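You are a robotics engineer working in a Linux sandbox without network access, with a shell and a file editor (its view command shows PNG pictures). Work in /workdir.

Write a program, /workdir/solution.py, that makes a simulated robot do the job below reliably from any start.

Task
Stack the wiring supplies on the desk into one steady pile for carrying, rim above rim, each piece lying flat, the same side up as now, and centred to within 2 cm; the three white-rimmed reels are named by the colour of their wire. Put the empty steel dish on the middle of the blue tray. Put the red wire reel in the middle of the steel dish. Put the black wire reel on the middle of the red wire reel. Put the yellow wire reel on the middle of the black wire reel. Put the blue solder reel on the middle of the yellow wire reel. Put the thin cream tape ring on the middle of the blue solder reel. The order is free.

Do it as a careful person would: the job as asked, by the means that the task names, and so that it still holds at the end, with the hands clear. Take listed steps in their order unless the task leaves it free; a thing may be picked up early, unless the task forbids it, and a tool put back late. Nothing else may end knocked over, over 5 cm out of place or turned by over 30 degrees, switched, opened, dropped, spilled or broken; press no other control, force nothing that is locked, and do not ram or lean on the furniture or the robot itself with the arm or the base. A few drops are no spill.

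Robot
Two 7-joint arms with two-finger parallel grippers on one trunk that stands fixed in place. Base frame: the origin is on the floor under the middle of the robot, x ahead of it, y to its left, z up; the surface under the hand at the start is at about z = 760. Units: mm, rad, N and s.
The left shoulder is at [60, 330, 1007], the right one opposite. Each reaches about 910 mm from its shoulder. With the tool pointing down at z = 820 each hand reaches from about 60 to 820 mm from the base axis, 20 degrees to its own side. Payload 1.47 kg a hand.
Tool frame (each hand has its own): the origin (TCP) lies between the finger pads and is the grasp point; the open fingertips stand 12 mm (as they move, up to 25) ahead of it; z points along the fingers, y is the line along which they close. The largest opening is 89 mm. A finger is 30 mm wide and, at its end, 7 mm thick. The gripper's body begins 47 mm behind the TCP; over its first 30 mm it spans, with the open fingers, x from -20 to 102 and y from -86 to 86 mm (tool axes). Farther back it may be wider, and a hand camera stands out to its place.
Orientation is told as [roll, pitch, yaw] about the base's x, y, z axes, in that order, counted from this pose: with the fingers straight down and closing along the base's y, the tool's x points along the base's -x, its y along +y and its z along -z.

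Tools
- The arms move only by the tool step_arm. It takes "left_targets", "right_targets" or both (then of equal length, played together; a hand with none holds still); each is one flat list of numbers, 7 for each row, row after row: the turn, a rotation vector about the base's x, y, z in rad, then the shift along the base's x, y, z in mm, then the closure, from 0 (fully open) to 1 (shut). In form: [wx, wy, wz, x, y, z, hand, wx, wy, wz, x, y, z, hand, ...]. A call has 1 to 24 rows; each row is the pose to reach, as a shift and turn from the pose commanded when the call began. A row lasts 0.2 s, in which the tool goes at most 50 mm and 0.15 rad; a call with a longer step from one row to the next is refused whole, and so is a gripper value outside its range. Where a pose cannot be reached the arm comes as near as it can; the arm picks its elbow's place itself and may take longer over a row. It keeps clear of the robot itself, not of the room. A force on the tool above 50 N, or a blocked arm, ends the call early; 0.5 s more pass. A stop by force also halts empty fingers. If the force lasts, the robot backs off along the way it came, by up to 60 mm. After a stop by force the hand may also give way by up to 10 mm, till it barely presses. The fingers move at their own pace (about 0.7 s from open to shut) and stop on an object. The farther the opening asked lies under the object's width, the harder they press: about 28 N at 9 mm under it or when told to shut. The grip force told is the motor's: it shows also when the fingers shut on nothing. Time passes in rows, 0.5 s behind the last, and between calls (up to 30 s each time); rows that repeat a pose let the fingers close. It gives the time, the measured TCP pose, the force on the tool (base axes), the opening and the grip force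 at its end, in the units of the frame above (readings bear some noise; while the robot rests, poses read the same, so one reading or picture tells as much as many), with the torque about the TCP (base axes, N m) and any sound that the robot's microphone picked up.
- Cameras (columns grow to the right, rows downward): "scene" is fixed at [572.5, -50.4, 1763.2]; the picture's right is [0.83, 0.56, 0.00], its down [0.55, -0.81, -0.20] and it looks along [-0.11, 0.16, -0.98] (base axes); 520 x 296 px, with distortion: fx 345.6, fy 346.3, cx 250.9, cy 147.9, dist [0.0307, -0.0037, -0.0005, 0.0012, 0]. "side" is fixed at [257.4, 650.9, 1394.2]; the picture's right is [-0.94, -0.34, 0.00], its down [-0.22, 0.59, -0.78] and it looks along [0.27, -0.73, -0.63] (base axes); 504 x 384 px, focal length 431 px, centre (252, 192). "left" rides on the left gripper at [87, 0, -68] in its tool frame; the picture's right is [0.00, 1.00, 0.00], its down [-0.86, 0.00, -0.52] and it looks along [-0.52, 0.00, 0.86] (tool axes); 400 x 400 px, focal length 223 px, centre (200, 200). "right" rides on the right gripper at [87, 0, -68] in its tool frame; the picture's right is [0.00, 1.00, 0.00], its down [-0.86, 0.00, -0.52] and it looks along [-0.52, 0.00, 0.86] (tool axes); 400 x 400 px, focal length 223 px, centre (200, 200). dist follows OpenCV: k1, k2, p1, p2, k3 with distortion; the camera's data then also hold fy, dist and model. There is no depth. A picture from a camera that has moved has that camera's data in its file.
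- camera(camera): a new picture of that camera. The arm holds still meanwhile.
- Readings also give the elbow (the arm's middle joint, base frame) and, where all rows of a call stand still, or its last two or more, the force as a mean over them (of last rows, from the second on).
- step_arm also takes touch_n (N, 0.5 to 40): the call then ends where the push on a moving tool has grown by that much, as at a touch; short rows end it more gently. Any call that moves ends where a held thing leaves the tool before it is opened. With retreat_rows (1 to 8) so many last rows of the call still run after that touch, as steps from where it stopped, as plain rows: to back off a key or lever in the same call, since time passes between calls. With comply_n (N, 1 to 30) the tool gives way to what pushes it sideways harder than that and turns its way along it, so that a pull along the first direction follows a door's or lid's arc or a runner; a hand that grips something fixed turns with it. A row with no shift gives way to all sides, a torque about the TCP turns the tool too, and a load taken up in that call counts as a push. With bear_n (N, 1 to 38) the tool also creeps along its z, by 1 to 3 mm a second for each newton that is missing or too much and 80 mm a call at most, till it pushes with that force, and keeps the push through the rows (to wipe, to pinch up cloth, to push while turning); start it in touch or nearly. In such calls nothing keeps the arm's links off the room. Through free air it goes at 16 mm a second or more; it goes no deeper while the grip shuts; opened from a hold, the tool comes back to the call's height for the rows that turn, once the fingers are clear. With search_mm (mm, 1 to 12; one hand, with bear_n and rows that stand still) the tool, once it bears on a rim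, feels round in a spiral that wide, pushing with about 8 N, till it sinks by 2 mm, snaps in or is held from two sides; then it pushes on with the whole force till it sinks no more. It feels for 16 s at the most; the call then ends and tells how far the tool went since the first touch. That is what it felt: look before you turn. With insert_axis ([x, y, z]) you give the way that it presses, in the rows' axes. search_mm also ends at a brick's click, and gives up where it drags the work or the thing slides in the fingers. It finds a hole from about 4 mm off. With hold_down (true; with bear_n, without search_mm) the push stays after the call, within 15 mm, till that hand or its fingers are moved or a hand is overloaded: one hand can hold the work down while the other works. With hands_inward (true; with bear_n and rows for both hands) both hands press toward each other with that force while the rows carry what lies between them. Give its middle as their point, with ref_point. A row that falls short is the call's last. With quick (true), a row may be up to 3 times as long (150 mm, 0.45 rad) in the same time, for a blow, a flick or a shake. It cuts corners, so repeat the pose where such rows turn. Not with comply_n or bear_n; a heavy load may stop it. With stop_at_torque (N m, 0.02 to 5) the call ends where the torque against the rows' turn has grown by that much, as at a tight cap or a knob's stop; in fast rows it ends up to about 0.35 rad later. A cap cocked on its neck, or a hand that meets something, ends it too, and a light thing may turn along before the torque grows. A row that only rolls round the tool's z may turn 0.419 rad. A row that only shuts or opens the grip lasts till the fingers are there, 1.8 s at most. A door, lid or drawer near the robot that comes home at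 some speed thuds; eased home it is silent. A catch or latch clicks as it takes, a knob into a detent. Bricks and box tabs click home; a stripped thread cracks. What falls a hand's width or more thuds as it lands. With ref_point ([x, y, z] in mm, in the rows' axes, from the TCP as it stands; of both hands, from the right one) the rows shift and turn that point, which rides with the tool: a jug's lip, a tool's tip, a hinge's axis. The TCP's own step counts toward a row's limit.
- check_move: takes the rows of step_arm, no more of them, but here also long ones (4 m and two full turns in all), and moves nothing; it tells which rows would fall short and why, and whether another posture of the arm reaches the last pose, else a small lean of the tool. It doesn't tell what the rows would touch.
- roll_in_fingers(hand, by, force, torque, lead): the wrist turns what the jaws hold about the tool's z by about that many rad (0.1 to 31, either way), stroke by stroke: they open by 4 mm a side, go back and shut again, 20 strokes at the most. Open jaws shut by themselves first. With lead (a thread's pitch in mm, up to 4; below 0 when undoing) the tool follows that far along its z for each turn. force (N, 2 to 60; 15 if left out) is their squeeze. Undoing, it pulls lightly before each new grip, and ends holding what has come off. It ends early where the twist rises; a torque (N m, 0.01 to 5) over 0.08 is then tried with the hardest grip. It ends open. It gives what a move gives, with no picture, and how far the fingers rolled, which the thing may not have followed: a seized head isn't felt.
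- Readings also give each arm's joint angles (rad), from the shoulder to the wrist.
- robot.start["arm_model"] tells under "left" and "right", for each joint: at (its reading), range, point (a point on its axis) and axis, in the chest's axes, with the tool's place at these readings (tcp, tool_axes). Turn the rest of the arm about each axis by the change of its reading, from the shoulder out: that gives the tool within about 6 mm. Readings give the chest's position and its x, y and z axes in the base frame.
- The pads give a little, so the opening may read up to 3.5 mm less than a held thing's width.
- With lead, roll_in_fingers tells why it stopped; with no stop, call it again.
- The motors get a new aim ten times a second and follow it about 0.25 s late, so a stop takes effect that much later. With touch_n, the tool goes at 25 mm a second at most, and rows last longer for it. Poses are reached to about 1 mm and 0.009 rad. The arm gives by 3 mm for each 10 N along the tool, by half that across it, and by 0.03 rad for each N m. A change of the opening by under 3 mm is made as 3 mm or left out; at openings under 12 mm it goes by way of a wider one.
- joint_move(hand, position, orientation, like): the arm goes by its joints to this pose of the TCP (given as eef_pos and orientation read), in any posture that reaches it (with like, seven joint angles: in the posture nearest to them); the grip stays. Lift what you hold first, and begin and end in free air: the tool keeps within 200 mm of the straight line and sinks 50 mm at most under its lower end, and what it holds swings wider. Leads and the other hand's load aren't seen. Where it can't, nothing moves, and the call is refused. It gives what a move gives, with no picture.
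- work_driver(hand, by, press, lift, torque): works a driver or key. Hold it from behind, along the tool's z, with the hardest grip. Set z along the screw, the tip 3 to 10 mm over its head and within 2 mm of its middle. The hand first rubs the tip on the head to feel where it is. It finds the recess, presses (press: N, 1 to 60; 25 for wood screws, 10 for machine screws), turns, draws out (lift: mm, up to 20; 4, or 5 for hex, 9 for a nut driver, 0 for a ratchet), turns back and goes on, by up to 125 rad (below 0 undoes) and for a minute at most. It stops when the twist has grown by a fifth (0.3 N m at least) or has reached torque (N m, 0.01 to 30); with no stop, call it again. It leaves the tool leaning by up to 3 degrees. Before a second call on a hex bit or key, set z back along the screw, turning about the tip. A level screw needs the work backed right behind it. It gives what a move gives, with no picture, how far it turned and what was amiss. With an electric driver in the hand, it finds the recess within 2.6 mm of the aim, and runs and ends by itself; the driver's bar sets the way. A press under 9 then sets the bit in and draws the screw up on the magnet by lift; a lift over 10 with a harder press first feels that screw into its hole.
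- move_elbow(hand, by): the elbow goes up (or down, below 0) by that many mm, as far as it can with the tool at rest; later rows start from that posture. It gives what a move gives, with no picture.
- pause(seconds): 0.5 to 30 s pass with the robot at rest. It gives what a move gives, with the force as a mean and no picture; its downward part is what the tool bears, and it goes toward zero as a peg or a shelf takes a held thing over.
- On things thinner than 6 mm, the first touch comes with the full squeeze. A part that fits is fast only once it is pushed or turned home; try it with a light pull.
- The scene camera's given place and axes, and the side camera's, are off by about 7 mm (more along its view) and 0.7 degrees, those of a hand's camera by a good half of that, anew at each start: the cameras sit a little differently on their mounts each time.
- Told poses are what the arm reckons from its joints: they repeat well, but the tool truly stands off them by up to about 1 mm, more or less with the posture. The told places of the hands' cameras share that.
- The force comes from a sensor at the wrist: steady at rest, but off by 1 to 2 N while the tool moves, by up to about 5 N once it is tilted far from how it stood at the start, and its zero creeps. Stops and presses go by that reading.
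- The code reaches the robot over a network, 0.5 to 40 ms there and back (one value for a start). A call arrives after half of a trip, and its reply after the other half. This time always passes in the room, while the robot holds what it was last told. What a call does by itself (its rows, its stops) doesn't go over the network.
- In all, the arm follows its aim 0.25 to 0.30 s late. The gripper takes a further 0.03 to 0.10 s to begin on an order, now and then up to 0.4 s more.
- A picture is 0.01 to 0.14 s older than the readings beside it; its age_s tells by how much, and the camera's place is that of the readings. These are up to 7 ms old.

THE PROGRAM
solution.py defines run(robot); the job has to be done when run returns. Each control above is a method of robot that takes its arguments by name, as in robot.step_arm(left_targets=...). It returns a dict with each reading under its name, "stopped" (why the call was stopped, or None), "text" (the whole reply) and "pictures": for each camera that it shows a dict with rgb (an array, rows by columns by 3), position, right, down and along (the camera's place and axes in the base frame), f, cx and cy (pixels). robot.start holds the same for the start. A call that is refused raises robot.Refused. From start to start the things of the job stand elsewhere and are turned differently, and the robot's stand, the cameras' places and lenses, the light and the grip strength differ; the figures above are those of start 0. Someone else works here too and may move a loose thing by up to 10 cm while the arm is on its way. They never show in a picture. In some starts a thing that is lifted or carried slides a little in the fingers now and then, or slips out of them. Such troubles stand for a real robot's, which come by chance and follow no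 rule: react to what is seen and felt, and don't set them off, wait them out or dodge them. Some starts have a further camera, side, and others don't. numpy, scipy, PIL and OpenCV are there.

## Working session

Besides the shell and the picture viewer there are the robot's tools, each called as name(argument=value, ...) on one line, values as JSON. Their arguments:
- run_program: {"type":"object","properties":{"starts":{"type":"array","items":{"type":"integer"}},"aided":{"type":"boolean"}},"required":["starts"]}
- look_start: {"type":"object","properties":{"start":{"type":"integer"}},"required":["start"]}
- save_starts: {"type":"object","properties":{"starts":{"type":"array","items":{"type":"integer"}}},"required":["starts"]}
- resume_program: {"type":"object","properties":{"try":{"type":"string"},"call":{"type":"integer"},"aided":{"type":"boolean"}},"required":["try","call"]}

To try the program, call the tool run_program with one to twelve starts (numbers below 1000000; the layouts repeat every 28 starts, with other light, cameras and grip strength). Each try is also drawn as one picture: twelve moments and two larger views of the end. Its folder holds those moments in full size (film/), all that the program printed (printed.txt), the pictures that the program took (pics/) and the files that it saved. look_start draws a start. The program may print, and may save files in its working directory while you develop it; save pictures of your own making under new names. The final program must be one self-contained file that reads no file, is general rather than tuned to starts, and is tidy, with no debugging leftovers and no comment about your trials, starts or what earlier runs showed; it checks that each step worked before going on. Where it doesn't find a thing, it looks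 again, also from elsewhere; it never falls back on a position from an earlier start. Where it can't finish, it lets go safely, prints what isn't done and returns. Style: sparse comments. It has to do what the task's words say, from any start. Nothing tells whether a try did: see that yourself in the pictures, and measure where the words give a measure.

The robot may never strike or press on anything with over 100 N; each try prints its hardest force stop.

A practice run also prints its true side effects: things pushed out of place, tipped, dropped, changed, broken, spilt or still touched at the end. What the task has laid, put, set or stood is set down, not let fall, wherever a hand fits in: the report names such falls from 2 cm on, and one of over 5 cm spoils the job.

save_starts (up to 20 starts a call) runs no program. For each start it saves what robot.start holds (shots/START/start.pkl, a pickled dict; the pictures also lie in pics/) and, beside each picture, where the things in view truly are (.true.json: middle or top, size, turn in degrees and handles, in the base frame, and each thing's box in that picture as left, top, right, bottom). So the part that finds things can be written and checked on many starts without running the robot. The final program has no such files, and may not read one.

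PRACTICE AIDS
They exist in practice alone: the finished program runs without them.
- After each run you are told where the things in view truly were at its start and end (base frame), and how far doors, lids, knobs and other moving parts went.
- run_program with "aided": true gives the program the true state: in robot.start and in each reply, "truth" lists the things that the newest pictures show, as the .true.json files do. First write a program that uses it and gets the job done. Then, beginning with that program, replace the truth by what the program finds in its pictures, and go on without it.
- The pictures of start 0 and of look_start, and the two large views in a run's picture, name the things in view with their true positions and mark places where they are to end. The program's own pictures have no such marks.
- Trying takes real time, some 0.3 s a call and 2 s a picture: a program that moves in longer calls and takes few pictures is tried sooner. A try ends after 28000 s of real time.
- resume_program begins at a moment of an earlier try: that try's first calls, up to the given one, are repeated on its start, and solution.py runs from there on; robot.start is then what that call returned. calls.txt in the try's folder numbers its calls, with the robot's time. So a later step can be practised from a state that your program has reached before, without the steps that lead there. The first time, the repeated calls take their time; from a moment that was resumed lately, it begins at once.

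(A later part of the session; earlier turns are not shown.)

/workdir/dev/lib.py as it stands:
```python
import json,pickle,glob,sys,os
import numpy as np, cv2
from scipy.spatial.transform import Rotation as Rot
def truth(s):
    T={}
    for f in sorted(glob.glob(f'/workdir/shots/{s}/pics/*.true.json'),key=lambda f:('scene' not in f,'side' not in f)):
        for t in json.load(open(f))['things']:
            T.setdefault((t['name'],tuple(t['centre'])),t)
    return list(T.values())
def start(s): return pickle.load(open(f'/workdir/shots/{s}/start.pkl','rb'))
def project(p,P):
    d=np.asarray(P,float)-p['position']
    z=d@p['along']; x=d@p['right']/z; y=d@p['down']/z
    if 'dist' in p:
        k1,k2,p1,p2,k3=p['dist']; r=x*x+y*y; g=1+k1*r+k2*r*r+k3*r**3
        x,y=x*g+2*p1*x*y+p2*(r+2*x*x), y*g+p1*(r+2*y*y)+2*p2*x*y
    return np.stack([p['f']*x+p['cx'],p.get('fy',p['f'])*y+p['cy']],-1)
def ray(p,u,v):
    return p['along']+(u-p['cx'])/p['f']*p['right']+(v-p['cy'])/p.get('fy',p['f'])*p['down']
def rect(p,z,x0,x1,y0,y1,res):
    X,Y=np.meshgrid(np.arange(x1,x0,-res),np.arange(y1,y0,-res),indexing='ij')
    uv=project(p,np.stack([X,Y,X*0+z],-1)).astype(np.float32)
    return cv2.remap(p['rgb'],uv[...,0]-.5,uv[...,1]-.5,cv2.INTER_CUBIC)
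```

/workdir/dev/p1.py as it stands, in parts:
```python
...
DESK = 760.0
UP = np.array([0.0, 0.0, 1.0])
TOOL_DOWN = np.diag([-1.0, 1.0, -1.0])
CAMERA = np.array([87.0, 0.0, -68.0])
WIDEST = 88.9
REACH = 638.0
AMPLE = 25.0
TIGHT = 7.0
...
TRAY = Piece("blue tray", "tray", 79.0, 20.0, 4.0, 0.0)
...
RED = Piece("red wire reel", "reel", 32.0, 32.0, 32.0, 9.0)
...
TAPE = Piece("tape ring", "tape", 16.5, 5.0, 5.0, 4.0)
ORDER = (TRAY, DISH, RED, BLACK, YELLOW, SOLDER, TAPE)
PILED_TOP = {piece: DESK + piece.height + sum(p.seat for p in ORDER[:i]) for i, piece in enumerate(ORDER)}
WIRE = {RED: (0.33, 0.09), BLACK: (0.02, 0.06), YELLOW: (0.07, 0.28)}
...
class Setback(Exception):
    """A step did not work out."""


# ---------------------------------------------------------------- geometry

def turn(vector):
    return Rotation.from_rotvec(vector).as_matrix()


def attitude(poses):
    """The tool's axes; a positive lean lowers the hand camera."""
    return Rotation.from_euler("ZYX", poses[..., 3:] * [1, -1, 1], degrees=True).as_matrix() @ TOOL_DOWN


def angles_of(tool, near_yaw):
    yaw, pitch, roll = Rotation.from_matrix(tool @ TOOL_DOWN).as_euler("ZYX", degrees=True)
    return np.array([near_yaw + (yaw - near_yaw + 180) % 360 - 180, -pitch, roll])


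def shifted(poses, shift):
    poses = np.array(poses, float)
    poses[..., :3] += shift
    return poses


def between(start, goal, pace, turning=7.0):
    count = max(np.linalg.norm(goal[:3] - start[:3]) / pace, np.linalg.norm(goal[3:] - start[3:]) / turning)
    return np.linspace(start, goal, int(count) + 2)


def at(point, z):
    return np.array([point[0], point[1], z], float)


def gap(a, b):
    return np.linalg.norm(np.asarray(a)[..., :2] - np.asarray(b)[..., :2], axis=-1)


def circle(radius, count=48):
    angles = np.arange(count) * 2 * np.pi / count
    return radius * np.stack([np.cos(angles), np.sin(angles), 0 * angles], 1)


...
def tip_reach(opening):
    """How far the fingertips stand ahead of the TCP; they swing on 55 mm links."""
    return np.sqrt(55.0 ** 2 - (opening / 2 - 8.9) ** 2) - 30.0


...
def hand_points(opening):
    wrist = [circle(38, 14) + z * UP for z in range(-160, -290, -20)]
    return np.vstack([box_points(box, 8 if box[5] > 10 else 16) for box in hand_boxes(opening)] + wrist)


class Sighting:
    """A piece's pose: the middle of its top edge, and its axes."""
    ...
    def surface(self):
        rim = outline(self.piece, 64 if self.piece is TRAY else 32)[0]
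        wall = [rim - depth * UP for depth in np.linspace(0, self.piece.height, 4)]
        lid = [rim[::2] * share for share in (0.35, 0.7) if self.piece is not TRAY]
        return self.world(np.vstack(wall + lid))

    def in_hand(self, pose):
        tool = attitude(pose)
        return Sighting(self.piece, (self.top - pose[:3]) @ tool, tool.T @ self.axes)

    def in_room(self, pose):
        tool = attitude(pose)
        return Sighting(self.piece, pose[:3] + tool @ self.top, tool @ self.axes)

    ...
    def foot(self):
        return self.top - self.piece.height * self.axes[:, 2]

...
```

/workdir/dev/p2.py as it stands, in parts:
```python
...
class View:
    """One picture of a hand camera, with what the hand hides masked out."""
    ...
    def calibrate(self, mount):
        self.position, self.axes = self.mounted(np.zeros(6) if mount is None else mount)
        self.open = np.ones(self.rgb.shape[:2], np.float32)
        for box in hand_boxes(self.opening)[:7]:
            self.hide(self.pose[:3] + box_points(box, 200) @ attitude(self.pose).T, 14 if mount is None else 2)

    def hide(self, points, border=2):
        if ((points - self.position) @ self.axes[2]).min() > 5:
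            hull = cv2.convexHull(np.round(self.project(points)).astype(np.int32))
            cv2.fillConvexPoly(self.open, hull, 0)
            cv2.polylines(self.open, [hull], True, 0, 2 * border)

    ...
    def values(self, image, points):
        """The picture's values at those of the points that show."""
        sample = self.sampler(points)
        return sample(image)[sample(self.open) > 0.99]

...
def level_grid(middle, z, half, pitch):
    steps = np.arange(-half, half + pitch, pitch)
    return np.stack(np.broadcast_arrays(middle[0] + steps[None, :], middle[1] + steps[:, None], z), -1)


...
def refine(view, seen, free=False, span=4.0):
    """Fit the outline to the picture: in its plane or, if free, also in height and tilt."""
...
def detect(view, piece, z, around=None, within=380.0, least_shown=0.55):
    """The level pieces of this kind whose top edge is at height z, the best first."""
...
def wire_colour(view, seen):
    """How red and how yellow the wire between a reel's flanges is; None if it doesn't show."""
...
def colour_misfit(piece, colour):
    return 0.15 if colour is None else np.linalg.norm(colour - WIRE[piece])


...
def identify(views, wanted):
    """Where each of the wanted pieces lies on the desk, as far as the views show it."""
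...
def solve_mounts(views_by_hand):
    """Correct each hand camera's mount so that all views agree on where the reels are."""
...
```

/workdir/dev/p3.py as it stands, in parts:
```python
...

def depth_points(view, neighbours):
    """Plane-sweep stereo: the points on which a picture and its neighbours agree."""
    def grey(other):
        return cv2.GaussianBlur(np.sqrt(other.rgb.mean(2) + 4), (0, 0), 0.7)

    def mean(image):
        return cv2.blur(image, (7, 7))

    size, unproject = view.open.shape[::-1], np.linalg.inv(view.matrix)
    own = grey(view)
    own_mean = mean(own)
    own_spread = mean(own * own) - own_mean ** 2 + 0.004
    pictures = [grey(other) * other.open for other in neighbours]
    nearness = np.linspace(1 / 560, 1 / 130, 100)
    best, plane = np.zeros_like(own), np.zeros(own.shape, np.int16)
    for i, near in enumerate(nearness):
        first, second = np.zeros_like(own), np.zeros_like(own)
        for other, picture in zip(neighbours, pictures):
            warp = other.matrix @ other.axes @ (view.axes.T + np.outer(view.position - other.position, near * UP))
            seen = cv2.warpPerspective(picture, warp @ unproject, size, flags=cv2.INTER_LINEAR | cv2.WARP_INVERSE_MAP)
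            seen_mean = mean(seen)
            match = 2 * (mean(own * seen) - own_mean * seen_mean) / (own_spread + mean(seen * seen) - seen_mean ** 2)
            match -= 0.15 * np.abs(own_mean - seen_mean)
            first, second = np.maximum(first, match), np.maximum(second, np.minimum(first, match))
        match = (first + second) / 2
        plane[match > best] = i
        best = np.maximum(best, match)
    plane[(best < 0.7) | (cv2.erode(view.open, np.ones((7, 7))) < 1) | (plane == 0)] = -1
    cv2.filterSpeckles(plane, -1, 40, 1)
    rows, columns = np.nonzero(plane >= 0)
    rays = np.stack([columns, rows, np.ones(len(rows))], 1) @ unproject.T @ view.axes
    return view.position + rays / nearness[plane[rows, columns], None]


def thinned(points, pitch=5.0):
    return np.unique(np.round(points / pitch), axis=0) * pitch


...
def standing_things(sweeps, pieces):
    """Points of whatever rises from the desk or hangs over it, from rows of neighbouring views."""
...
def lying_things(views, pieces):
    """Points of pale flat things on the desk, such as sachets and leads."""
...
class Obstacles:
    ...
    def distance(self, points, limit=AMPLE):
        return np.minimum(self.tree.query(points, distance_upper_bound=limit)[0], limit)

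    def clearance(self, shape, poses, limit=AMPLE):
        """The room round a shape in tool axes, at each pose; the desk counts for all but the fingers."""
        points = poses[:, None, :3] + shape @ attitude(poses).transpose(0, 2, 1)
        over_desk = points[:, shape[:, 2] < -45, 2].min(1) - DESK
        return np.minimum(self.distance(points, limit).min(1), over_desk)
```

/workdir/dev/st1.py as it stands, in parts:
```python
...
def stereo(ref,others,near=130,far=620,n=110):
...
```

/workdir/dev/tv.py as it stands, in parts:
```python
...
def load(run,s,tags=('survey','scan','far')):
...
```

```bash
cd /workdir/dev; python3 - <<'E'
s=open('p3.py').read()
a=s.index('def depth_points'); b=s.index('def thinned')
s=s[:a]+'''def depth_points(view, neighbours):
    """Plane-sweep stereo: the points off the desk on which a picture and its neighbours agree."""
    def grey(other):
        return cv2.GaussianBlur(np.sqrt(other.rgb.mean(2) + 4), (0, 0), 0.7)

    def mean(image):
        return cv2.blur(image, (7, 7))

    def agreement(plane):
        first, second = np.zeros_like(own), np.zeros_like(own)
        for other, picture in zip(neighbours, pictures):
            warp = other.matrix @ other.axes @ (view.axes.T + np.outer(view.position - other.position, plane)) @ unproject
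            seen = cv2.warpPerspective(picture, warp, own.shape[::-1], flags=cv2.INTER_LINEAR | cv2.WARP_INVERSE_MAP)
            seen_mean = mean(seen)
            match = 2 * (mean(own * seen) - own_mean * seen_mean) / (own_spread + mean(seen * seen) - seen_mean ** 2)
            match -= 0.15 * np.abs(own_mean - seen_mean)
            first, second = np.maximum(first, match), np.maximum(second, np.minimum(first, match))
        return (first + second) / 2

    own, pictures = grey(view), [grey(other) * other.open for other in neighbours]
    own_mean, unproject = mean(own), np.linalg.inv(view.matrix)
    own_spread = mean(own * own) - own_mean ** 2 + 0.004
    nearness = np.linspace(1 / 560, 1 / 130, 100)
    on_desk = np.maximum(*[agreement(view.axes[:, 2] / (z - view.position[2])) for z in (DESK, DESK + 5)])
    best, layer = np.maximum(0.7, on_desk + 0.12), np.zeros(own.shape, np.int16)
    for i, near in enumerate(nearness):
        match = agreement(near * UP)
        layer[match > best] = i
        best = np.maximum(best, match)
    layer[cv2.erode(view.open, np.ones((7, 7))) < 1] = 0
    cv2.filterSpeckles(layer, 0, 30, 1)
    rows, columns = np.nonzero(layer)
    rays = np.stack([columns, rows, np.ones(len(rows))], 1) @ unproject.T @ view.axes
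    return view.position + rays / nearness[layer[rows, columns], None]


'''+s[b:]
open('p3.py','w').write(s)
E
cat > p4.py <<'E'
# ---------------------------------------------------------------- the arms

class Hand:
    def __init__(self, robot, name):
        self.robot, self.name = robot, name
        self.side = 1 if name == "left" else -1
        self.shoulder = np.array([60.0, 330.0 * self.side, 1007.0])
        self.pose, self.asked, self.mount, self.load = np.zeros(6), WIDEST, None, None
        self.note(robot.start)

    def note(self, reply):
        tool = Rotation.from_euler("xyz", reply[self.name + "_orientation"]).as_matrix() @ TOOL_DOWN
        self.pose = np.r_[reply[self.name + "_eef_pos"], angles_of(tool, self.pose[3])]
        self.opening = reply[self.name + "_width"]

    def look(self):
        view = View(self.robot.camera(camera=self.name)["pictures"][self.name], self.pose, self.opening, self.mount)
        if self.load:
            self.measure_load(view)
        return view

    def measure_load(self, view):
        """See how the piece sits in the fingers now, and mask it out of the view."""
        piece, expected = self.load.piece, self.load.in_room(self.pose)
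        nudges = [attitude(self.pose) @ [x, 0, z] for x, z in product((0, -7, 7), (0, 7))]
        fits = [refine(view, Sighting(piece, expected.top + nudge, expected.axes), piece is not TAPE, 5) for nudge in nudges]
        fits = [fit for fit in fits if abs(fit.in_hand(self.pose).top[1]) < 4 and np.linalg.norm(fit.top - expected.top) < 22]
        best = max(fits, key=lambda fit: fit.quality, default=None)
        if best and best.quality > 0.65:
            self.load = best.in_hand(self.pose)
        view.hide(self.load.in_room(self.pose).surface())

    def holds(self, piece):
        return abs(self.opening - 2 * piece.radius + 1) < 4

    def play(self, poses, **guard):
        origin, closure = self.pose, 1 - self.asked / WIDEST
        for first in range(0, len(poses), 24):
            part = poses[first:first + 24]
            turns = Rotation.from_matrix(attitude(part) @ attitude(origin).T).as_rotvec()
            rows = np.hstack([turns, part[:, :3] - origin[:3], np.full((len(part), 1), closure)])
            reply = self.robot.step_arm(**{self.name + "_targets": rows.ravel().tolist()}, **guard)
            self.note(reply)
            if self.load and reply["stopped"]:
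                self.note(self.robot.pause(seconds=0.5))
            if self.load and not self.holds(self.load.piece):
                piece, self.load = self.load.piece, None
                raise Slip(f"the {piece.name} slipped out of the fingers")
            if reply["stopped"]:
                return reply["stopped"]
            origin = part[-1]
        return None

    def move(self, *poses, paces=(12.0,)):
        legs = zip((self.pose,) + poses, poses, paces * len(poses))
        stopped = self.play(np.vstack([np.vstack([between(a, b, pace)[1:], b]) for a, b, pace in legs] + [poses[-1]]))
        if stopped or np.linalg.norm(self.pose - poses[-1]) > 6:
            raise Setback(f"the {self.name} hand didn't arrive ({stopped or 'out of reach'})")

    def feel(self, goal, force=3.0, pace=2.0):
        """Move slowly toward the goal; tells whether a touch came first."""
        return bool(self.play(between(self.pose, goal, pace)[1:], touch_n=force))

    def rise(self, by):
        self.move(shifted(self.pose, by * UP), paces=(8.0,))

    def set_opening(self, opening):
        opening = min(opening, WIDEST)
        if opening != self.asked:
            self.asked = opening
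            self.play(np.tile(self.pose, (3, 1)))

    def let_go(self):
        piece, self.load = self.load.piece, None
        self.set_opening(2 * piece.radius + 14)

    def stretch(self, poses):
        """The distance that upper arm and forearm have to span."""
        axis = attitude(poses)[..., 2]
        arm = poses[..., :3] - 247 * axis - self.shoulder
        along = (arm * axis).sum(-1)
        return np.hypot(along, np.sqrt((arm ** 2).sum(-1) - along ** 2) - 76)

    def awkwardness(self, poses):
        """A cost in mm of clearance; infinite beyond the arm's reach or the last joint's range."""
        arm = poses[:, :3] - self.shoulder
        winding = self.side * (poses[:, 3] - np.degrees(np.arctan2(arm[:, 1], arm[:, 0])))
        stretch = self.stretch(poses)
        cost = 0.2 * np.hypot(poses[:, 4], poses[:, 5]) + 0.015 * np.abs(winding - 35)
        cost += 0.2 * np.maximum(stretch - 625, 0) + 0.01 * gap(poses, self.shoulder)
        return np.where((stretch < REACH) & (winding > 15) & (winding < 330), cost, np.inf)

    def attitudes(self, leans=(0,), rolls=(0,), pitch=10):
        return np.array([(0, 0, 0, self.side * yaw, lean, roll)
                         for yaw, lean, roll in product(range(-90, 370, pitch), leans, rolls)], float)

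    def shape(self):
        points = hand_points(self.opening)
        return np.vstack([points, self.load.surface()]) if self.load else points

    def route(self, goal, obstacles):
        """Two waypoints for a way to the goal that keeps clear, and keeps a load low."""
        start, shape = self.pose, self.shape()
        ends = np.array([start, goal])
        room_at_ends = obstacles.clearance(shape, ends)

        @lru_cache(None)
        def lack(a, b):
            poses = between(np.array(a), np.array(b), 9.0, 4.0)
            wanted = (room_at_ends - 2 + 0.06 * np.linalg.norm(poses[:, None, :3] - ends[:, :3], axis=2)).min(1)
            missing = np.minimum(wanted, AMPLE - 3) - obstacles.clearance(shape, poses)
            return max(0.0, missing.max(), self.stretch(poses).max() - REACH - 5)

        if self.load:
            level = start[2] + max(0.0, DESK + 40 - self.load.in_room(start).foot[2])
        else:
            level = max(start[2], goal[2], DESK + 70)
        detours = np.vstack([np.zeros(3), circle(45, 8), circle(100, 8), circle(180, 8)])
        ways = []
        for rise, out, back in product((0, 25, 55, 100, 160), detours, detours):
            way = np.array([start, start, goal, goal])
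            way[1:3, :3] += [out, back]
            way[1:3, 2] = level + rise
            length = np.linalg.norm(np.diff(way[:, :3], axis=0), axis=1).sum()
            ways.append((length + np.linalg.norm([out, back]) + rise * (3 if self.load else 1), way))
        least, best = np.inf, None
        for _, way in sorted(ways, key=lambda option: option[0]):
            a, b, c, d = map(tuple, way)
            if max(lack(a, b), lack(c, d)) < least - 1 and lack(b, c) < least - 1:
                least, best = max(lack(a, b), lack(c, d), lack(b, c)), way
                if least <= 1:
                    break
        if least > max(3.0, min(room_at_ends.min(), AMPLE - 3) - 5):
            raise Setback(f"no clear way for the {self.name} hand")
        return best[1], best[2]


Choice = namedtuple("Choice", "hand pose room")


def choose(options, opening, hard, soft=None, shifts=((0, 0, 0),)):
    """Of each hand's poses, the one with the most room; soft obstacles only count close to the fingertips."""
    shape = hand_points(opening)
    tips = shape[shape[:, 2] > 0]
    ranked = [(cost, hand, pose) for hand, poses in options for cost, pose in zip(hand.awkwardness(poses), poses)]
    best, top_score = Choice(None, None, 0.0), -np.inf
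    for cost, hand, pose in sorted(ranked, key=lambda option: option[0]):
        if AMPLE + 12 - cost <= top_score or cost == np.inf:
            break
        sweep = shifted(np.tile(pose, (len(shifts), 1)), shifts)
        if hand.stretch(sweep).max() > REACH + 3:
            continue
        room = hard.clearance(shape, sweep).min()
        score = room - cost - (50 if room < TIGHT else 0)
        score += 1.5 * soft.distance(pose[:3] + tips @ attitude(pose).T, 8).min() if soft else 12
        if score > top_score:
            best, top_score = Choice(hand, pose, room), score
    return best


def grasp_poses(seen, poses):
    """Put the fingertips round a piece; of leaning fingers, their low corners."""
    piece, inset = seen.piece, np.clip(poses[:, 4], -12, 12)
    tips = np.stack(np.broadcast_arrays(inset, 0, tip_reach(2 * piece.radius)), 1)
    corner = (15.5 - np.abs(inset)) * np.abs(np.sin(np.radians(poses[:, 4])))
    return shifted(poses, seen.top - np.einsum("nij,nj->ni", attitude(poses), tips) + np.outer(corner - piece.bite, UP))


def hook_poses(seen, poses):
    """Put a corner of the shut fingers into a ring."""
    tool = attitude(poses)
    downhill = -np.sign(tool[:, 2, :2])
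    inner, corner = [np.einsum("nij,nj->ni", tool, np.c_[downhill * half, np.full(len(poses), tip_reach(0))])
                     for half in ([11.5, 3.5], [15.5, 7.0])]
    return shifted(poses, np.c_[seen.top[:2] - inner[:, :2], DESK + 1 - corner[:, 2]])


def look_poses(point, height, poses, slant=8.0):
    """Put the camera so high over a point, which it sees that many degrees off the tool's axis."""
    tool = attitude(poses)
    ray = tool @ [-np.sin(np.radians(slant)), 0, np.cos(np.radians(slant))]
    return shifted(poses, point + ray * height / ray[:, 2:] - tool @ CAMERA)


def setting_pose(load, spot, pose):
    """The pose near this attitude that puts the held piece level with its foot on the spot."""
    axis = load.in_room(pose).axes[:, 2]
    levelling = turn(np.cross(axis, UP) * np.arccos(min(1.0, axis[2])) / max(np.hypot(*axis[:2]), 1e-9))
    angles = angles_of(levelling @ attitude(pose), pose[3])
    pose = np.r_[0, 0, 0, pose[3], angles[1] if abs(angles[1] - pose[4]) > 3 else pose[4], pose[5]]
    return shifted(pose, spot - load.in_room(pose).foot)


E
cat > p5.py <<'E'
# ---------------------------------------------------------------- the job

# Camera stations of the left hand, mirrored for the right; the sweep's views overlap for stereo.
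STATIONS = [(330, 140, 1000, 10, 0, 0), (500, 130, 980, 10, 0, 0), (460, -40, 920, 10, 0, 0),
            (520, -100, 920, 90, 0, 0), (560, 0, 940, 180, 0, 0)]
SWEEP = [(635 + 55 * (i % 2), 48 * i - 10, 985, 12, 12, 0) for i in range(7)]
PARKS = [(280, 290, 1080, 20, 0, 0), (280, 400, 1080, 40, 0, 0), (300, 530, 1060, 60, 0, 0)]
UNSURVEYED = np.array(list(product(range(200, 900, 10), (-430, 430), range(880, 960, 10))), float)


class Job:
    def __init__(self, robot):
        self.hands = [Hand(robot, "right"), Hand(robot, "left")]
        self.loose, self.pile, self.last_seen = {}, [], {}
        self.standing, self.lying = UNSURVEYED, np.zeros((0, 3))
        self.pile_in_doubt = False

    def run(self):
        """Build the pile, taking up again after each setback; tells whether it stands."""
        setbacks = 0
        while setbacks < 25:
            try:
                if self.step():
                    return True
            except Setback as setback:
                print("Setback:", setback)
                setbacks += 1
                self.pile_in_doubt |= isinstance(setback, Slip)
        return False

    def step(self):
        carrier = next((hand for hand in self.hands if hand.load), None)
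        if self.hands[0].mount is None:
            self.first_survey()
        elif not self.pile:
            self.pile = [self.loose.pop(TRAY, None) or self.search(TRAY)]
            self.loose.pop(TRAY, None)
            self.pile_in_doubt = True
        elif self.pile_in_doubt:
            self.recount(carrier)
        elif len(self.pile) == len(ORDER):
            self.recount()
            return len(self.pile) == len(ORDER)
        elif not carrier:
            self.pick(ORDER[len(self.pile)])
        elif carrier.load.piece is ORDER[len(self.pile)]:
            self.stack(carrier)
        else:
            self.set_aside(carrier)
        return False

    def obstacles(self, without=()):
        things = [seen for seen in [*self.loose.values(), *self.pile] if seen.piece not in without]
        return Obstacles(self.standing, *[seen.surface() for seen in things])

    def go(self, hand, goal, opening=None):
        other = next(other for other in self.hands if other is not hand)
        parks = mirrored(PARKS, other)
        free = [park for park in parks if gap(park, goal) > 270] or parks[-1:]
        if all(np.linalg.norm(other.pose - park) > 10 for park in free):
            self.travel(other, free[0])
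        self.travel(hand, goal, opening)

    def travel(self, hand, goal, opening=None):
        if opening is not None and opening < hand.asked:
            hand.set_opening(opening)
        hand.move(*hand.route(goal, self.obstacles()), goal, paces=(14.0, 25.0 if hand.load else 40.0, 14.0))
        if opening is not None:
            hand.set_opening(opening)

    # looking

    def tour(self, hand):
        views = []
        for pose in mirrored(STATIONS + SWEEP, hand):
            pose[2] = max([pose[2]] + [seen.top[2] + 70 for seen in self.pile])
            self.go(hand, pose, WIDEST)
            views.append(hand.look())
        return views

    def first_survey(self):
        tours = [self.tour(hand) for hand in self.hands]
        for hand, views, mount in zip(self.hands, tours, solve_mounts(tours)):
            hand.mount = mount
            for view in views:
                view.calibrate(mount)
        self.loose = identify(sum(tours, []), ORDER)
        sweeps = [views[len(STATIONS):] for views in tours]
        self.standing = np.vstack([UNSURVEYED, standing_things(sweeps, self.loose.values())])
        self.lying = lying_things(sum(tours, []), self.loose.values())

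    def look_at(self, point, height, hand=None, slant=14.0, avoid_yaw=None):
        options = []
        for each in [hand] if hand else self.hands:
            poses = look_poses(point, height, each.attitudes((0, 15, 30) if not each.load else (each.pose[4],)), slant)
            options.append((each, poses if avoid_yaw is None else poses[np.abs(poses[:, 3] - avoid_yaw) > 80]))
        choice = choose(options, WIDEST, self.obstacles())
        if choice.room < TIGHT:
            raise Setback("no place to look from")
        self.go(choice.hand, choice.pose, None if choice.hand.load else WIDEST)
        return choice.hand.look()

    def hide_pile(self, view):
        for seen in self.pile[1:]:
            view.hide(seen.surface())
        return view

    def recognise(self, view, piece, z, around, within):
        """The piece in this view, if it is there; other reels that turn up are noted."""
        for seen in detect(view, piece, z, around, within):
            colour = wire_colour(view, seen) if piece in WIRE else None
            if colour is None:
                others = [other for other in self.loose.values() if other.piece is not piece]
                if all(gap(seen.top, other.top) > 25 for other in others):
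                    return seen
                continue
            name = min(WIRE, key=lambda reel: colour_misfit(reel, colour))
            if name is piece:
                return seen
            if name not in ORDER[:len(self.pile)]:
                self.loose[name] = Sighting(name, seen.top)
        return None

    def search(self, piece):
        """Look for a piece round where it last was, from two sides, and then all over the desk."""
        place, yaw = self.last_seen.pop(piece, None), None
        for _ in range(0 if place is None else 2):
            view = self.hide_pile(self.look_at(at(place, DESK), 270, avoid_yaw=yaw))
            seen, yaw = self.recognise(view, piece, DESK + piece.height, place, 250), view.pose[3]
            if seen:
                self.loose[piece] = seen
                return seen
        views = [self.hide_pile(view) for hand in self.hands for view in self.tour(hand)]
        self.loose = identify(views, ORDER[len(self.pile):])
        if piece not in self.loose:
            raise Setback(f"the {piece.name} is not to be seen")
        return self.loose[piece]

    def recount(self, hand=None):
        """Look at the pile from above to see where it stands and how far it is built."""
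        place = self.pile[0].top
        view = self.look_at(at(place, max(self.pile[-1].top[2], DESK + 60)), 190, hand, 6.0)
        unmasked = view.open
        for count in range(len(self.pile), 0, -1):
            piece, view.open = ORDER[count - 1], unmasked
            for top in detect(view, piece, PILED_TOP[piece], place, 150):
                pile, view.open = [Sighting(p, at(top.top, PILED_TOP[p])) for p in ORDER[1:count]], unmasked.copy()
                for seen in pile:
                    view.hide(seen.surface())
                for tray in detect(view, TRAY, PILED_TOP[TRAY], top.top, 20, 0.3):
                    self.last_seen.update({seen.piece: place for seen in self.pile[count:]})
                    self.pile, self.pile_in_doubt = [tray] + pile, False
                    return
        self.last_seen.update({seen.piece: place for seen in self.pile})
        self.pile = []
        raise Setback("the tray is not where it was")

    # picking up

    def plan_grasp(self, seen):
        piece = seen.piece
        under = [other for other in self.pile if gap(other.top, seen.top) < 30]
        hard = self.obstacles([piece] + [other.piece for other in under])
        soft = Obstacles(self.lying, *[other.surface() for other in under])
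        leans = (0, 10, 15, 20, 25, 30, 35, 40, -10, -20, -30)
        pile = at(self.pile[0].top, DESK + 150)
        hands = [hand for hand in self.hands if hand.stretch(np.r_[pile, 0, 0, 0]) < REACH]
        options = [(hand, grasp_poses(seen, hand.attitudes(leans))) for hand in hands]
        return choose(options, min(WIDEST, 2 * piece.radius + 16), hard, soft, np.outer([0, 0.5, 1], (piece.bite + 20) * UP))

    def pick(self, piece):
        seen = self.loose.get(piece) or self.search(piece)
        hand, grasp, room = self.plan_grasp(seen)
        if room < TIGHT + 3 and piece is TAPE and self.draw_out(seen):
            return
        if room < TIGHT:
            self.last_seen[piece] = self.loose.pop(piece).top
            raise Setback(f"there is no room to take the {piece.name}")
        clearing = (piece.bite + 20) * UP
        self.go(hand, shifted(grasp, clearing), 2 * piece.radius + 16)
        self.last_seen[piece] = self.loose.pop(piece).top
        view = hand.look()
        fresh = self.recognise(view, piece, seen.top[2], seen.top, 120)
        if not fresh or gap(fresh.top, seen.top) > 8:
            self.loose.update({piece: fresh} if fresh else {})
            raise Setback(f"the {piece.name} is not where it was")
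        grasp = shifted(grasp, fresh.top - seen.top)
        hand.move(shifted(grasp, clearing - 12 * UP))
        if piece is TAPE:
            reached = self.skim(hand, grasp, tip_reach(2 * piece.radius) - tip_reach(hand.opening))
        else:
            reached = not hand.feel(grasp, 4.0, 4.0) or hand.pose[2] < fresh.top[2] - 3.5 + piece.bite + grasp[2] - fresh.top[2]
        if reached:
            hand.set_opening(2 * piece.radius - 10)
            if hand.holds(piece):
                hand.load = fresh.in_hand(hand.pose)
                hand.load.top[1] = 0.0
                hand.rise(8)
                return
        hand.set_opening(2 * piece.radius + 16)
        hand.move(shifted(grasp, clearing))
        raise Setback(f"the fingers missed the {piece.name}")

    @staticmethod
    def skim(hand, pose, allowance=0.0):
        """Feel for the surface under a pose that is just above it, and back off; tells whether it was there."""
        hand.feel(shifted(pose, -(4 + allowance) * UP), pace=1.5)
        if hand.pose[2] > pose[2] + 1.5 - allowance:
            return False
        hand.move(np.r_[pose[:2], hand.pose[2] + allowance + 1.2, pose[3:]])
        return True

    def draw_out(self, ring):
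        """Slide a hemmed-in ring along the desk, with a fingertip in its hole, to where the fingers fit round it."""
        hard = self.obstacles([TAPE])
        floor = Obstacles(hard.tree.data, self.lying)
        tilts = (-35, -25, -15, 15, 25, 35)
        options = [(hand, hook_poses(ring, hand.attitudes(tilts, tilts))) for hand in self.hands]
        for pull in np.vstack([circle(length, 16) for length in (60, 110, 160, 220)]):
            if floor.distance(ring.top + np.linspace(0.1 * pull, pull, 24)).min() < TAPE.radius + 4:
                continue
            if self.plan_grasp(Sighting(TAPE, ring.top + pull)).room < AMPLE - 7:
                continue
            sweep = np.linspace(0 * pull, pull, int(np.linalg.norm(pull) / 25) + 2)
            hand, hook, room = choose(options, 0, hard, shifts=np.vstack([sweep, sweep + 10 * UP]))
            if room >= TIGHT:
                break
        else:
            return False
        self.go(hand, shifted(hook, pull + 10 * UP), 0)
        self.last_seen[TAPE] = self.loose.pop(TAPE).top
        hand.feel(shifted(hook, 10 * UP), 5.0, 5.0)
        if gap(hand.pose, hook) < 3 and self.skim(hand, hook):
            hand.feel(shifted(hand.pose, pull), 6.0, 5.0)
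            self.last_seen[TAPE] = ring.top + hand.pose[:3] - hook[:3]
            hand.rise(10)
        else:
            hand.move(shifted(hand.pose, (hook[2] + 10 - hand.pose[2]) * UP), shifted(hook, pull + 10 * UP))
        return True

    # setting down

    def plan_setting(self, hand, spot, under=()):
        poses = np.array([setting_pose(hand.load, spot, pose) for pose in hand.attitudes(hand.pose[4:5])])
        hard, soft = self.obstacles([seen.piece for seen in under]), Obstacles(*[seen.surface() for seen in under])
        choice = choose([(hand, poses)], min(WIDEST, hand.opening + 16), hard, soft, np.outer([0, 25, 50], UP))
        if choice.room < TIGHT:
            raise Setback(f"there is no room to set down the {hand.load.piece.name}")
        return choice.pose

    @staticmethod
    def lower(hand, spot, rim):
        """From above, set the load on the spot, which may lie sunk under a rim at that height, and let go."""
        piece, above = hand.load.piece, at(spot, rim + 10)
        over = setting_pose(hand.load, above, hand.pose)
        hand.move(np.r_[over[:2], max(over[2], hand.pose[2]), over[3:]], over)
        hand.look()
        over = setting_pose(hand.load, above, hand.pose)
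        if np.linalg.norm(over - hand.pose) > 1.5:
            hand.move(over)
        touched = hand.feel(shifted(over, spot - above - 7 * UP))
        # Fingers round a reel in the dish meet the dish's rim just before the reel meets its floor.
        if not touched or hand.load.in_room(hand.pose).foot[2] - spot[2] > (12 if piece is RED else 6):
            hand.move(shifted(over, 15 * UP))
            raise Setback(f"the {piece.name} didn't come to rest where it should")
        hand.rise(0.7)
        hand.let_go()
        hand.rise(piece.bite + 25)

    def stack(self, hand):
        piece, support = hand.load.piece, self.pile[-1]
        sunk = (support.piece.height - support.piece.seat) * UP
        pose = self.plan_setting(hand, support.top - sunk, self.pile)
        lookout = look_poses(support.top, 110 + support.piece.radius / 2, pose[None])[0]
        lookout[2] = max(lookout[2], pose[2] + sunk[2] + 25)
        self.go(hand, lookout)
        self.pile_in_doubt = True
        found = detect(hand.look(), support.piece, support.top[2], support.top, 12, 0.45)
        if not found:
            raise Setback(f"the {support.piece.name} is not where it was")
        support = self.pile[-1] = found[0]
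        self.last_seen[piece] = support.top
        self.lower(hand, support.top - sunk, support.top[2])

        view = hand.look()
        for level in detect(view, piece, PILED_TOP[piece], support.top, 45):
            seen = level if piece is TAPE else refine(view, level, free=True)
            if gap(level.top, support.top) < 10 and seen.tilt < 7 and abs(seen.top[2] - level.top[2]) < 7:
                self.pile.append(level)
                self.pile_in_doubt = False
                return
            self.loose[piece] = seen
            break
        raise Setback(f"the {piece.name} doesn't lie flat on the middle of the {support.piece.name}")

    def set_aside(self, hand):
        piece = hand.load.piece
        spots = level_grid([480, 0], DESK, 200, 25).reshape(-1, 3)
        room = Obstacles(self.obstacles().tree.data, self.lying).distance(spots + 10 * UP, 90)
        spot = spots[np.argmax(room - 0.05 * gap(spots, hand.pose))]
        self.go(hand, shifted(self.plan_setting(hand, spot), 45 * UP))
        self.last_seen[piece] = spot
        self.lower(hand, spot, DESK + 25)
        self.loose[piece] = Sighting(piece, spot + piece.height * UP)

    def finish(self):
        """Put down whatever is still held, and take the hands out of the way."""
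        for hand, attempt in product(self.hands, range(3)):
            try:
                if hand.load:
                    self.set_aside(hand)
                if hand.pose[2] < PARKS[-1][2] - 10:
                    self.travel(hand, mirrored(PARKS, hand)[0])
            except Setback as setback:
                print("Setback:", setback)


def mirrored(poses, hand):
    return np.array(poses, float) * [1, hand.side, 1, hand.side, 1, 1]


def run(robot):
    job = Job(robot)
    done = job.run()
    job.finish()
    if done:
        print("The pile is complete.")
    else:
        print("Not done: not on the pile are the", ", ".join(piece.name for piece in ORDER[max(1, len(job.pile)):]))
E
python3 - <<'E'
s=open('p1.py').read()
s=s.replace('''    """A step did not work out."""
''','''    """A step did not work out."""


class Slip(Setback):
    """A piece left the fingers."""
''')
open('p1.py','w').write(s)
s=open('p5.py').read()
s=s.replace("reached = not hand.feel(grasp, 4.0, 4.0) or hand.pose[2] < fresh.top[2] - 3.5 + piece.bite + grasp[2] - fresh.top[2]","reached = not hand.feel(grasp, 4.0, 4.0) or hand.pose[2] < grasp[2] + piece.bite - 3.5")
open('p5.py','w').write(s)
E
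cat > dbg.py <<'E'


# ---- debug harness
import pickle as _pk, time as _tm, traceback as _tb, builtins as _bi
_LOG=[]; _EV=[]
def print(*a):
    _EV.append('[%d t%.0f] '%(len(_LOG),_Rec.clock)+' '.join(map(str,a))); _bi.print(_EV[-1][:170])
def _note(*a): _EV.append('[%d t%.0f] '%(len(_LOG),_Rec.clock)+' '.join(map(str,a)))
class _Rec:
    clock=0
    def __init__(s,r): s.r=r; s.start=r.start
    def __getattr__(s,n):
        def f(**k):
            x=getattr(s.r,n)(**k); _LOG.append((n,k,x)); _Rec.clock=x.get('clock',_Rec.clock)
            if x.get('stopped'): _note('   stop:',x['stopped'][:150])
            return x
        return f
def _wrap(cls,name,show=None):
    f=getattr(cls,name)
    def g(s,*a,**k):
        t=_tm.process_time(); r=f(s,*a,**k)
        _note(name,show(s,a,r) if show else '','cpu%.1f'%(_tm.process_time()-t)); return r
    setattr(cls,name,g)
_r=lambda v:np.round(v,1).tolist()
_VIEWS=[]
_wrap(Job,'first_survey',lambda s,a,r:([_r(np.r_[h.mount[:3],h.mount[3:]*1e3]) for h in s.hands],{p.name:_r(v.top[:2]) for p,v in s.loose.items()}))
_wrap(Job,'plan_grasp',lambda s,a,r:(a[0].piece.name,r.hand and r.hand.name,r.hand and _r(r.pose),_r(r.room)))
_wrap(Job,'plan_setting',lambda s,a,r:_r(r))
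_wrap(Job,'recount',lambda s,a,r:(len(s.pile),_r(s.pile[0].top),_r(s.pile[-1].top)))
_wrap(Job,'recognise',lambda s,a,r:(a[1].name,r and (_r(r.top),_r(r.quality*100),_r(r.shown*100))))
_wrap(Job,'pick',lambda s,a,r:(a[0].name,[(h.opening,_r(h.pose)) for h in s.hands if h.load]))
_wrap(Job,'stack',lambda s,a,r:(s.pile[-1].piece.name,_r(s.pile[-2].top),_r(s.pile[-1].top)))
_wrap(Job,'draw_out',lambda s,a,r:r)
_wrap(Hand,'measure_load',lambda s,a,r:(_r(s.load.top),'tilt',_r(s.load.in_room(s.pose).tilt)))
_wrap(Hand,'feel',lambda s,a,r:(r,'goal',_r(a[0]),'short',_r(s.pose[:3]-a[0][:3])))
_wrap(Hand,'route',lambda s,a,r:(s.name,[np.round(p).astype(int).tolist() for p in (r[0][:3],r[1][:3],a[0])]) if s.mount is not None else '')
_look=Hand.look
def _lk(s):
    import sys
    v=_look(s); _VIEWS.append((len(_LOG)-1,sys._getframe(1).f_code.co_name,s.name,s.pose,s.opening)); return v
Hand.look=_lk
_run=run
def run(robot):
    t=_tm.time()
    try: _run(_Rec(robot))
    except Exception: _bi.print(_tb.format_exc()[-900:])
    finally:
        _bi.print('calls',len(_LOG),'pics',len(_VIEWS),'cpu %.0f wall %.0f'%(_tm.process_time(),_tm.time()-t))
        open('events.txt','w').write('\n'.join(e for e in _EV if 'route  ' not in e)+'\n'); _pk.dump((robot.start,_LOG,_VIEWS),open('log.pkl','wb'))
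E
cat > build.sh <<'E'
#!/bin/bash
cd /workdir/dev; cat p1.py p2.py p3.py p4.py p5.py > clean.py
if [ "$1" = clean ]; then cp clean.py ../solution.py; else cat clean.py dbg.py > ../solution.py; fi
python3 -c "import ast;ast.parse(open('../solution.py').read())"; wc -l ../solution.py
E
chmod +x build.sh; ./build.sh; export OMP_NUM_THREADS=1; python3 tv.py o.png 1 11 25
```

```text
1084 ../solution.py
1 [3.5, 0.9, 1.1, 0.7, 0.8, 0.2, 4.1] t 1.4 7.7 3.4 0.1 23141 3618
11 [2.3, 1.1, 1.2, 0.8, 1.3, 0.9, 1.9] t 1.2 7.3 3.5 0.1 25291 2724
25 [0.6, 1.2, 0.7, 2.5, 0.9, 0.4, 2.4] t 1.1 7.1 3.2 0.1 21561 4164
```

View /workdir/dev/o.png

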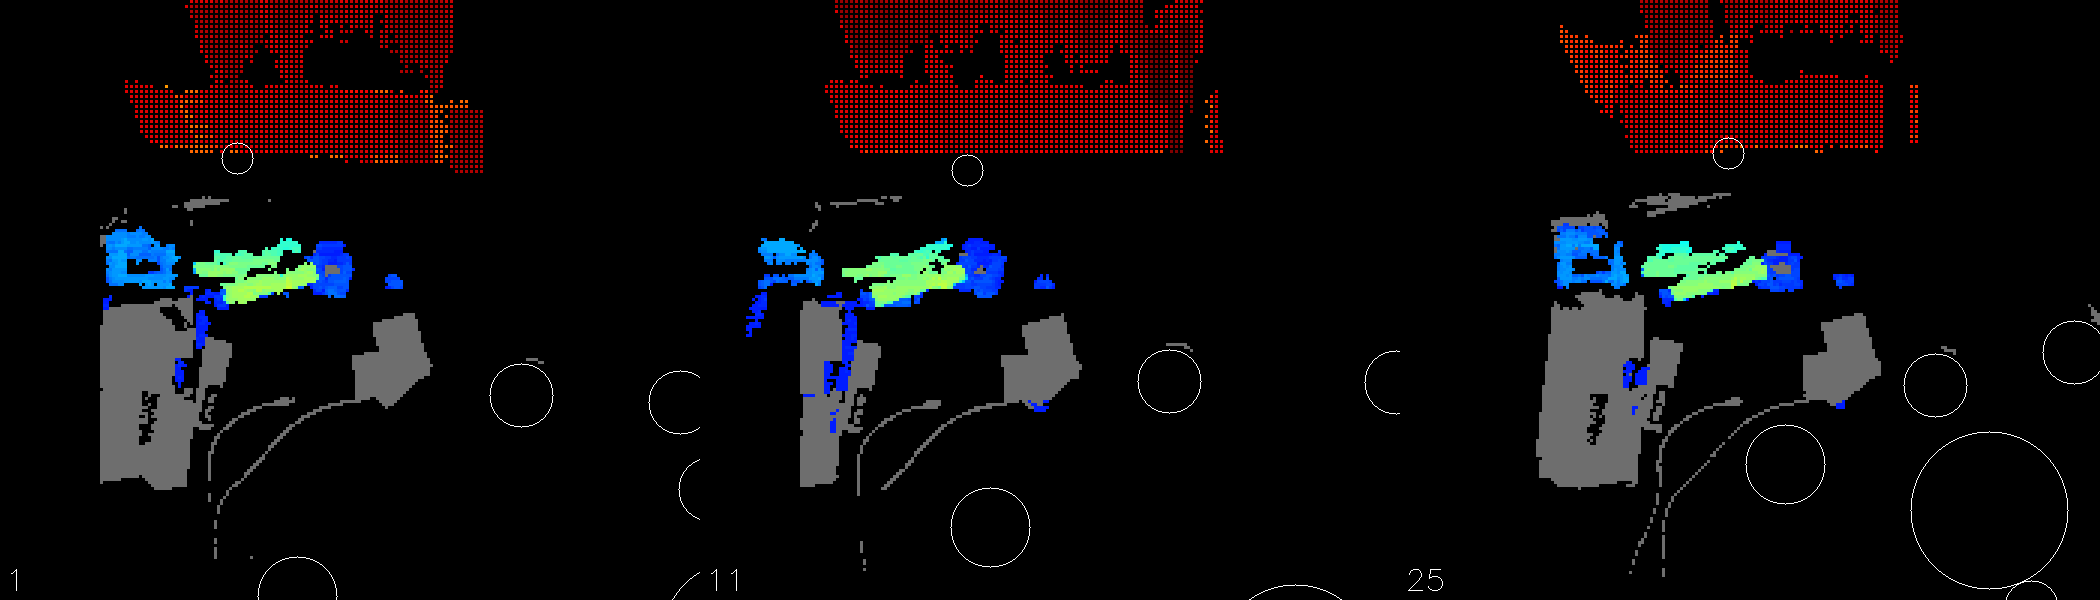

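run_program(starts=[7])

```text
start 7: the program ran to its end; ended at 191 s after 74 calls; force stops 0; side effects: none; picture: runs/007_start7/film.png
truly, at the start (base frame, mm): steel dish middle [345.0, 237.0, 776.0], turned 14.0 degrees; parts tray middle [284.0, -139.0, 770.0], turned 131.0 degrees; wire reel middle [549.0, -23.0, 776.0], turned -98.0 degrees; wire reel middle [460.0, -190.0, 776.0], turned 90.0 degrees; wire reel middle [600.0, -167.0, 776.0], turned 128.0 degrees; solder reel middle [262.0, -9.0, 773.0], turned -59.0 degrees; tape roll middle [490.0, 99.0, 762.0], turned -39.0 degrees; charging lead middle [467.0, 281.0, 762.0]; charging lead plug middle [548.0, 236.0, 763.0], turned -82.0 degrees; screen wipe middle [575.0, 150.0, 763.0], its own corners [[599.0, 134.0, 762.0], [596.0, 169.0, 762.0], [551.0, 166.0, 767.0], [555.0, 131.0, 771.0]], 100% lying open; screen wipe middle [578.0, 129.0, 762.0], its own corners [[618.0, 123.0, 760.0], [570.0, 168.0, 761.0], [540.0, 134.0, 771.0], [586.0, 89.0, 762.0]], 100% lying open; screen wipe middle [601.0, 121.0, 761.0], its own corners [[639.0, 108.0, 761.0], [628.0, 151.0, 760.0], [564.0, 134.0, 765.0], [575.0, 91.0, 763.0]], 100% lying open; lens protector pack middle [668.0, 254.0, 807.0], turned 105.0 degrees; microfibre cloth middle [397.0, -418.0, 761.0], its own corners [[498.0, -498.0, 761.0], [479.0, -322.0, 761.0], [302.0, -340.0, 761.0], [321.0, -516.0, 761.0]], 100% lying open; lens film card middle [571.0, 330.0, 761.0], turned 75.0 degrees; screen wipe middle [599.0, -416.0, 761.0], its own corners [[625.0, -417.0, 763.0], [616.0, -397.0, 763.0], [574.0, -416.0, 761.0], [583.0, -436.0, 761.0]], 100% lying open
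truly, at the end (base frame, mm): steel dish middle [355.0, 200.0, 776.0], turned 4.0 degrees; parts tray middle [284.0, -139.0, 770.0], turned 131.0 degrees; wire reel middle [549.0, -23.0, 776.0], turned -98.0 degrees; wire reel middle [460.0, -190.0, 776.0], turned 90.0 degrees; wire reel middle [600.0, -167.0, 776.0], turned 128.0 degrees; solder reel middle [262.0, -9.0, 773.0], turned -59.0 degrees; tape roll middle [490.0, 99.0, 762.0], turned -39.0 degrees; microfibre cloth middle [397.0, -418.0, 761.0], its own corners [[498.0, -498.0, 761.0], [479.0, -322.0, 761.0], [302.0, -340.0, 761.0], [321.0, -516.0, 761.0]], 100% lying open; charging lead middle [467.0, 281.0, 762.0]; charging lead plug middle [548.0, 236.0, 763.0], turned -82.0 degrees; screen protector sleeve middle [556.0, 375.0, 763.0], turned 85.0 degrees; lens film card middle [571.0, 330.0, 761.0], turned 75.0 degrees; screen protector sleeve middle [577.0, 378.0, 765.0], turned 84.0 degrees; charging lead plug middle [556.0, 135.0, 763.0], turned -80.0 degrees
truly, parts that move: flight stack case lid turns from 0 (shut) to 170 (open) degrees: -0 at the start, -0 to -0 on the way, -0 at the end; first drone motor bell turns from 0 (shut) to 360 (open) degrees: -0 at the start, -0 to -0 on the way, -0 at the end; second drone motor bell turns from 0 (shut) to 360 (open) degrees: 0 at the start, 0 to 0 on the way, 0 at the end
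[63 t139] Setback: no clear way for the left hand
[63 t139] Setback: no clear way for the left hand
[63 t139] Setback: no clear way for the left hand
[63 t139] Setback: no clear way for the left hand
[63 t139] Setback: no clear way for the left hand
[63 t139] Setback: no clear way for the left hand
[63 t139] Setback: no clear way for the left hand
[63 t139] Setback: no clear way for the left hand
[63 t139] Setback: no clear way for the left hand
[63 t139] Setback: no clear way for the left hand
[63 t139] Setback: no clear way for the left hand
[63 t139] Setback: no clear way for the left hand
[63 t139] Setback: no clear way for the left hand
[63 t139] Setback: no clear way for the left hand
[63 t139] Setback: no clear way for the left hand
[63 t139] Setback: no clear way for the left hand
[63 t139] Setback: no clear way for the left hand
[63 t139] Setback: no clear way for the left hand
[63 t139] Setback: no clear way for the left hand
[63 t139] Setback: no clear way for the left hand
[63 t139] Setback: no clear way for the left hand
[63 t139] Setback: no clear way for the left hand
[63 t139] Setback: no clear way for the left hand
[63 t139] Setback: no clear way for the left hand
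[63 t139] Setback: no clear way for the left hand
[74 t191] Not done: not on the pile are the steel dish, red wire reel, black wire reel, yellow wire reel, blue solder reel, tape ring
calls 74 pics 27 cpu 170 wall 273
```

```bash
cd /workdir; cat runs/007_start7/events.txt | uniq | cut -c1-330 | head -40; tail -15 runs/007_start7/calls.txt | cut -c1-200
```

```text
[52 t91] first_survey ([[-3.1, -1.8, 0.2, 0.1, -3.0, 0.7], [-2.7, 0.4, -2.4, -1.7, 3.8, 1.4]], {'yellow wire reel': [600.9, -165.8], 'red wire reel': [549.6, -21.9], 'black wire reel': [460.7, -189.0], 'blue solder reel': [262.4, -7.6], 'blue tray': [281.8, -137.9], 'steel dish': [345.0, 238.1], 'tape ring': [490.8, 100.4]}) cpu
[52 t91] route ('left', [[635, 278, 1080], [280, 290, 1080], [280, 290, 1080, 20, 0, 0]]) cpu0.1
[53 t116] route ('right', [[280, -290, 1080], [349, -138, 1080], [349, -138, 942, 0, 0, 0]]) cpu0.1
[55 t121] recount (1, [281.1, -137.9, 780.0], [281.1, -137.9, 780.0]) cpu0.4
[55 t121] plan_grasp ('steel dish', 'left', [345.0, 238.1, 793.0, 20.0, 0.0, 0.0], 25.0) cpu0.0
[55 t121] route ('right', [[348, -138, 1080], [280, -290, 1080], [280, -290, 1080, -20, 0, 0]]) cpu0.1
[56 t126] route ('left', [[280, 290, 1080], [345, 238, 1080], [345, 238, 827, 20, 0, 0]]) cpu0.1
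[59 t133] recognise ('steel dish', ([344.1, 237.9, 792.0], 94.4, 100.0)) cpu0.0
[61 t136] feel (False, 'goal', [344.1, 237.9, 793.0, 20.0, 0.0, 0.0], 'short', [0.0, -0.3, 0.6]) cpu0.0
[63 t139] pick ('steel dish', [(81.1, [344.5, 237.1, 801.2, 20.2, -0.0, -0.2])]) cpu0.2
[63 t139] plan_setting [281.2, -137.9, 798.0, 20.0, -0.0, 0.0] cpu0.0
[63 t139] Setback: no clear way for the left hand
[63 t139] plan_setting [281.2, -137.9, 798.0, 20.0, -0.0, 0.0] cpu0.0
[63 t139] Setback: no clear way for the left hand
[63 t139] plan_setting [281.2, -137.9, 798.0, 20.0, -0.0, 0.0] cpu0.0
[63 t139] Setback: no clear way for the left hand
[63 t139] plan_setting [281.2, -137.9, 798.0, 20.0, -0.0, 0.0] cpu0.0
[63 t139] Setback: no clear way for the left hand
[63 t139] plan_setting [281.2, -137.9, 798.0, 20.0, -0.0, 0.0] cpu0.0
[63 t139] Setback: no clear way for the left hand
[63 t139] plan_setting [281.2, -137.9, 798.0, 20.0, -0.0, 0.0] cpu0.0
[63 t139] Setback: no clear way for the left hand
[63 t139] plan_setting [281.2, -137.9, 798.0, 20.0, -0.0, 0.0] cpu0.0
[63 t139] Setback: no clear way for the left hand
[63 t139] plan_setting [281.2, -137.9, 798.0, 20.0, -0.0, 0.0] cpu0.0
[63 t139] Setback: no clear way for the left hand
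[63 t139] plan_setting [281.2, -137.9, 798.0, 20.0, -0.0, 0.0] cpu0.0
[63 t139] Setback: no clear way for the left hand
[63 t139] plan_setting [281.2, -137.9, 798.0, 20.0, -0.0, 0.0] cpu0.0
[63 t139] Setback: no clear way for the left hand
[63 t139] plan_setting [281.2, -137.9, 798.0, 20.0, -0.0, 0.0] cpu0.0
[63 t139] Setback: no clear way for the left hand
[63 t139] plan_setting [281.2, -137.9, 798.0, 20.0, -0.0, 0.0] cpu0.0
[63 t139] Setback: no clear way for the left hand
[63 t139] plan_setting [281.2, -137.9, 798.0, 20.0, -0.0, 0.0] cpu0.0
[63 t139] Setback: no clear way for the left hand
[63 t139] plan_setting [281.2, -137.9, 798.0, 20.0, -0.0, 0.0] cpu0.0
[63 t139] Setback: no clear way for the left hand
[63 t139] plan_setting [281.2, -137.9, 798.0, 20.0, -0.0, 0.0] cpu0.0
[63 t139] Setback: no clear way for the left hand
60 134.1 s step_arm
61 135.9 s step_arm
62 137.3 s step_arm
63 138.7 s step_arm
64 171.3 s step_arm
65 172.9 s step_arm
66 172.9 s camera
67 174.1 s step_arm
68 178.6 s step_arm
69 179.6 s pause
70 180.8 s step_arm
71 182.2 s step_arm
72 184.2 s step_arm
73 189.6 s step_arm
74 190.6 s step_arm
```

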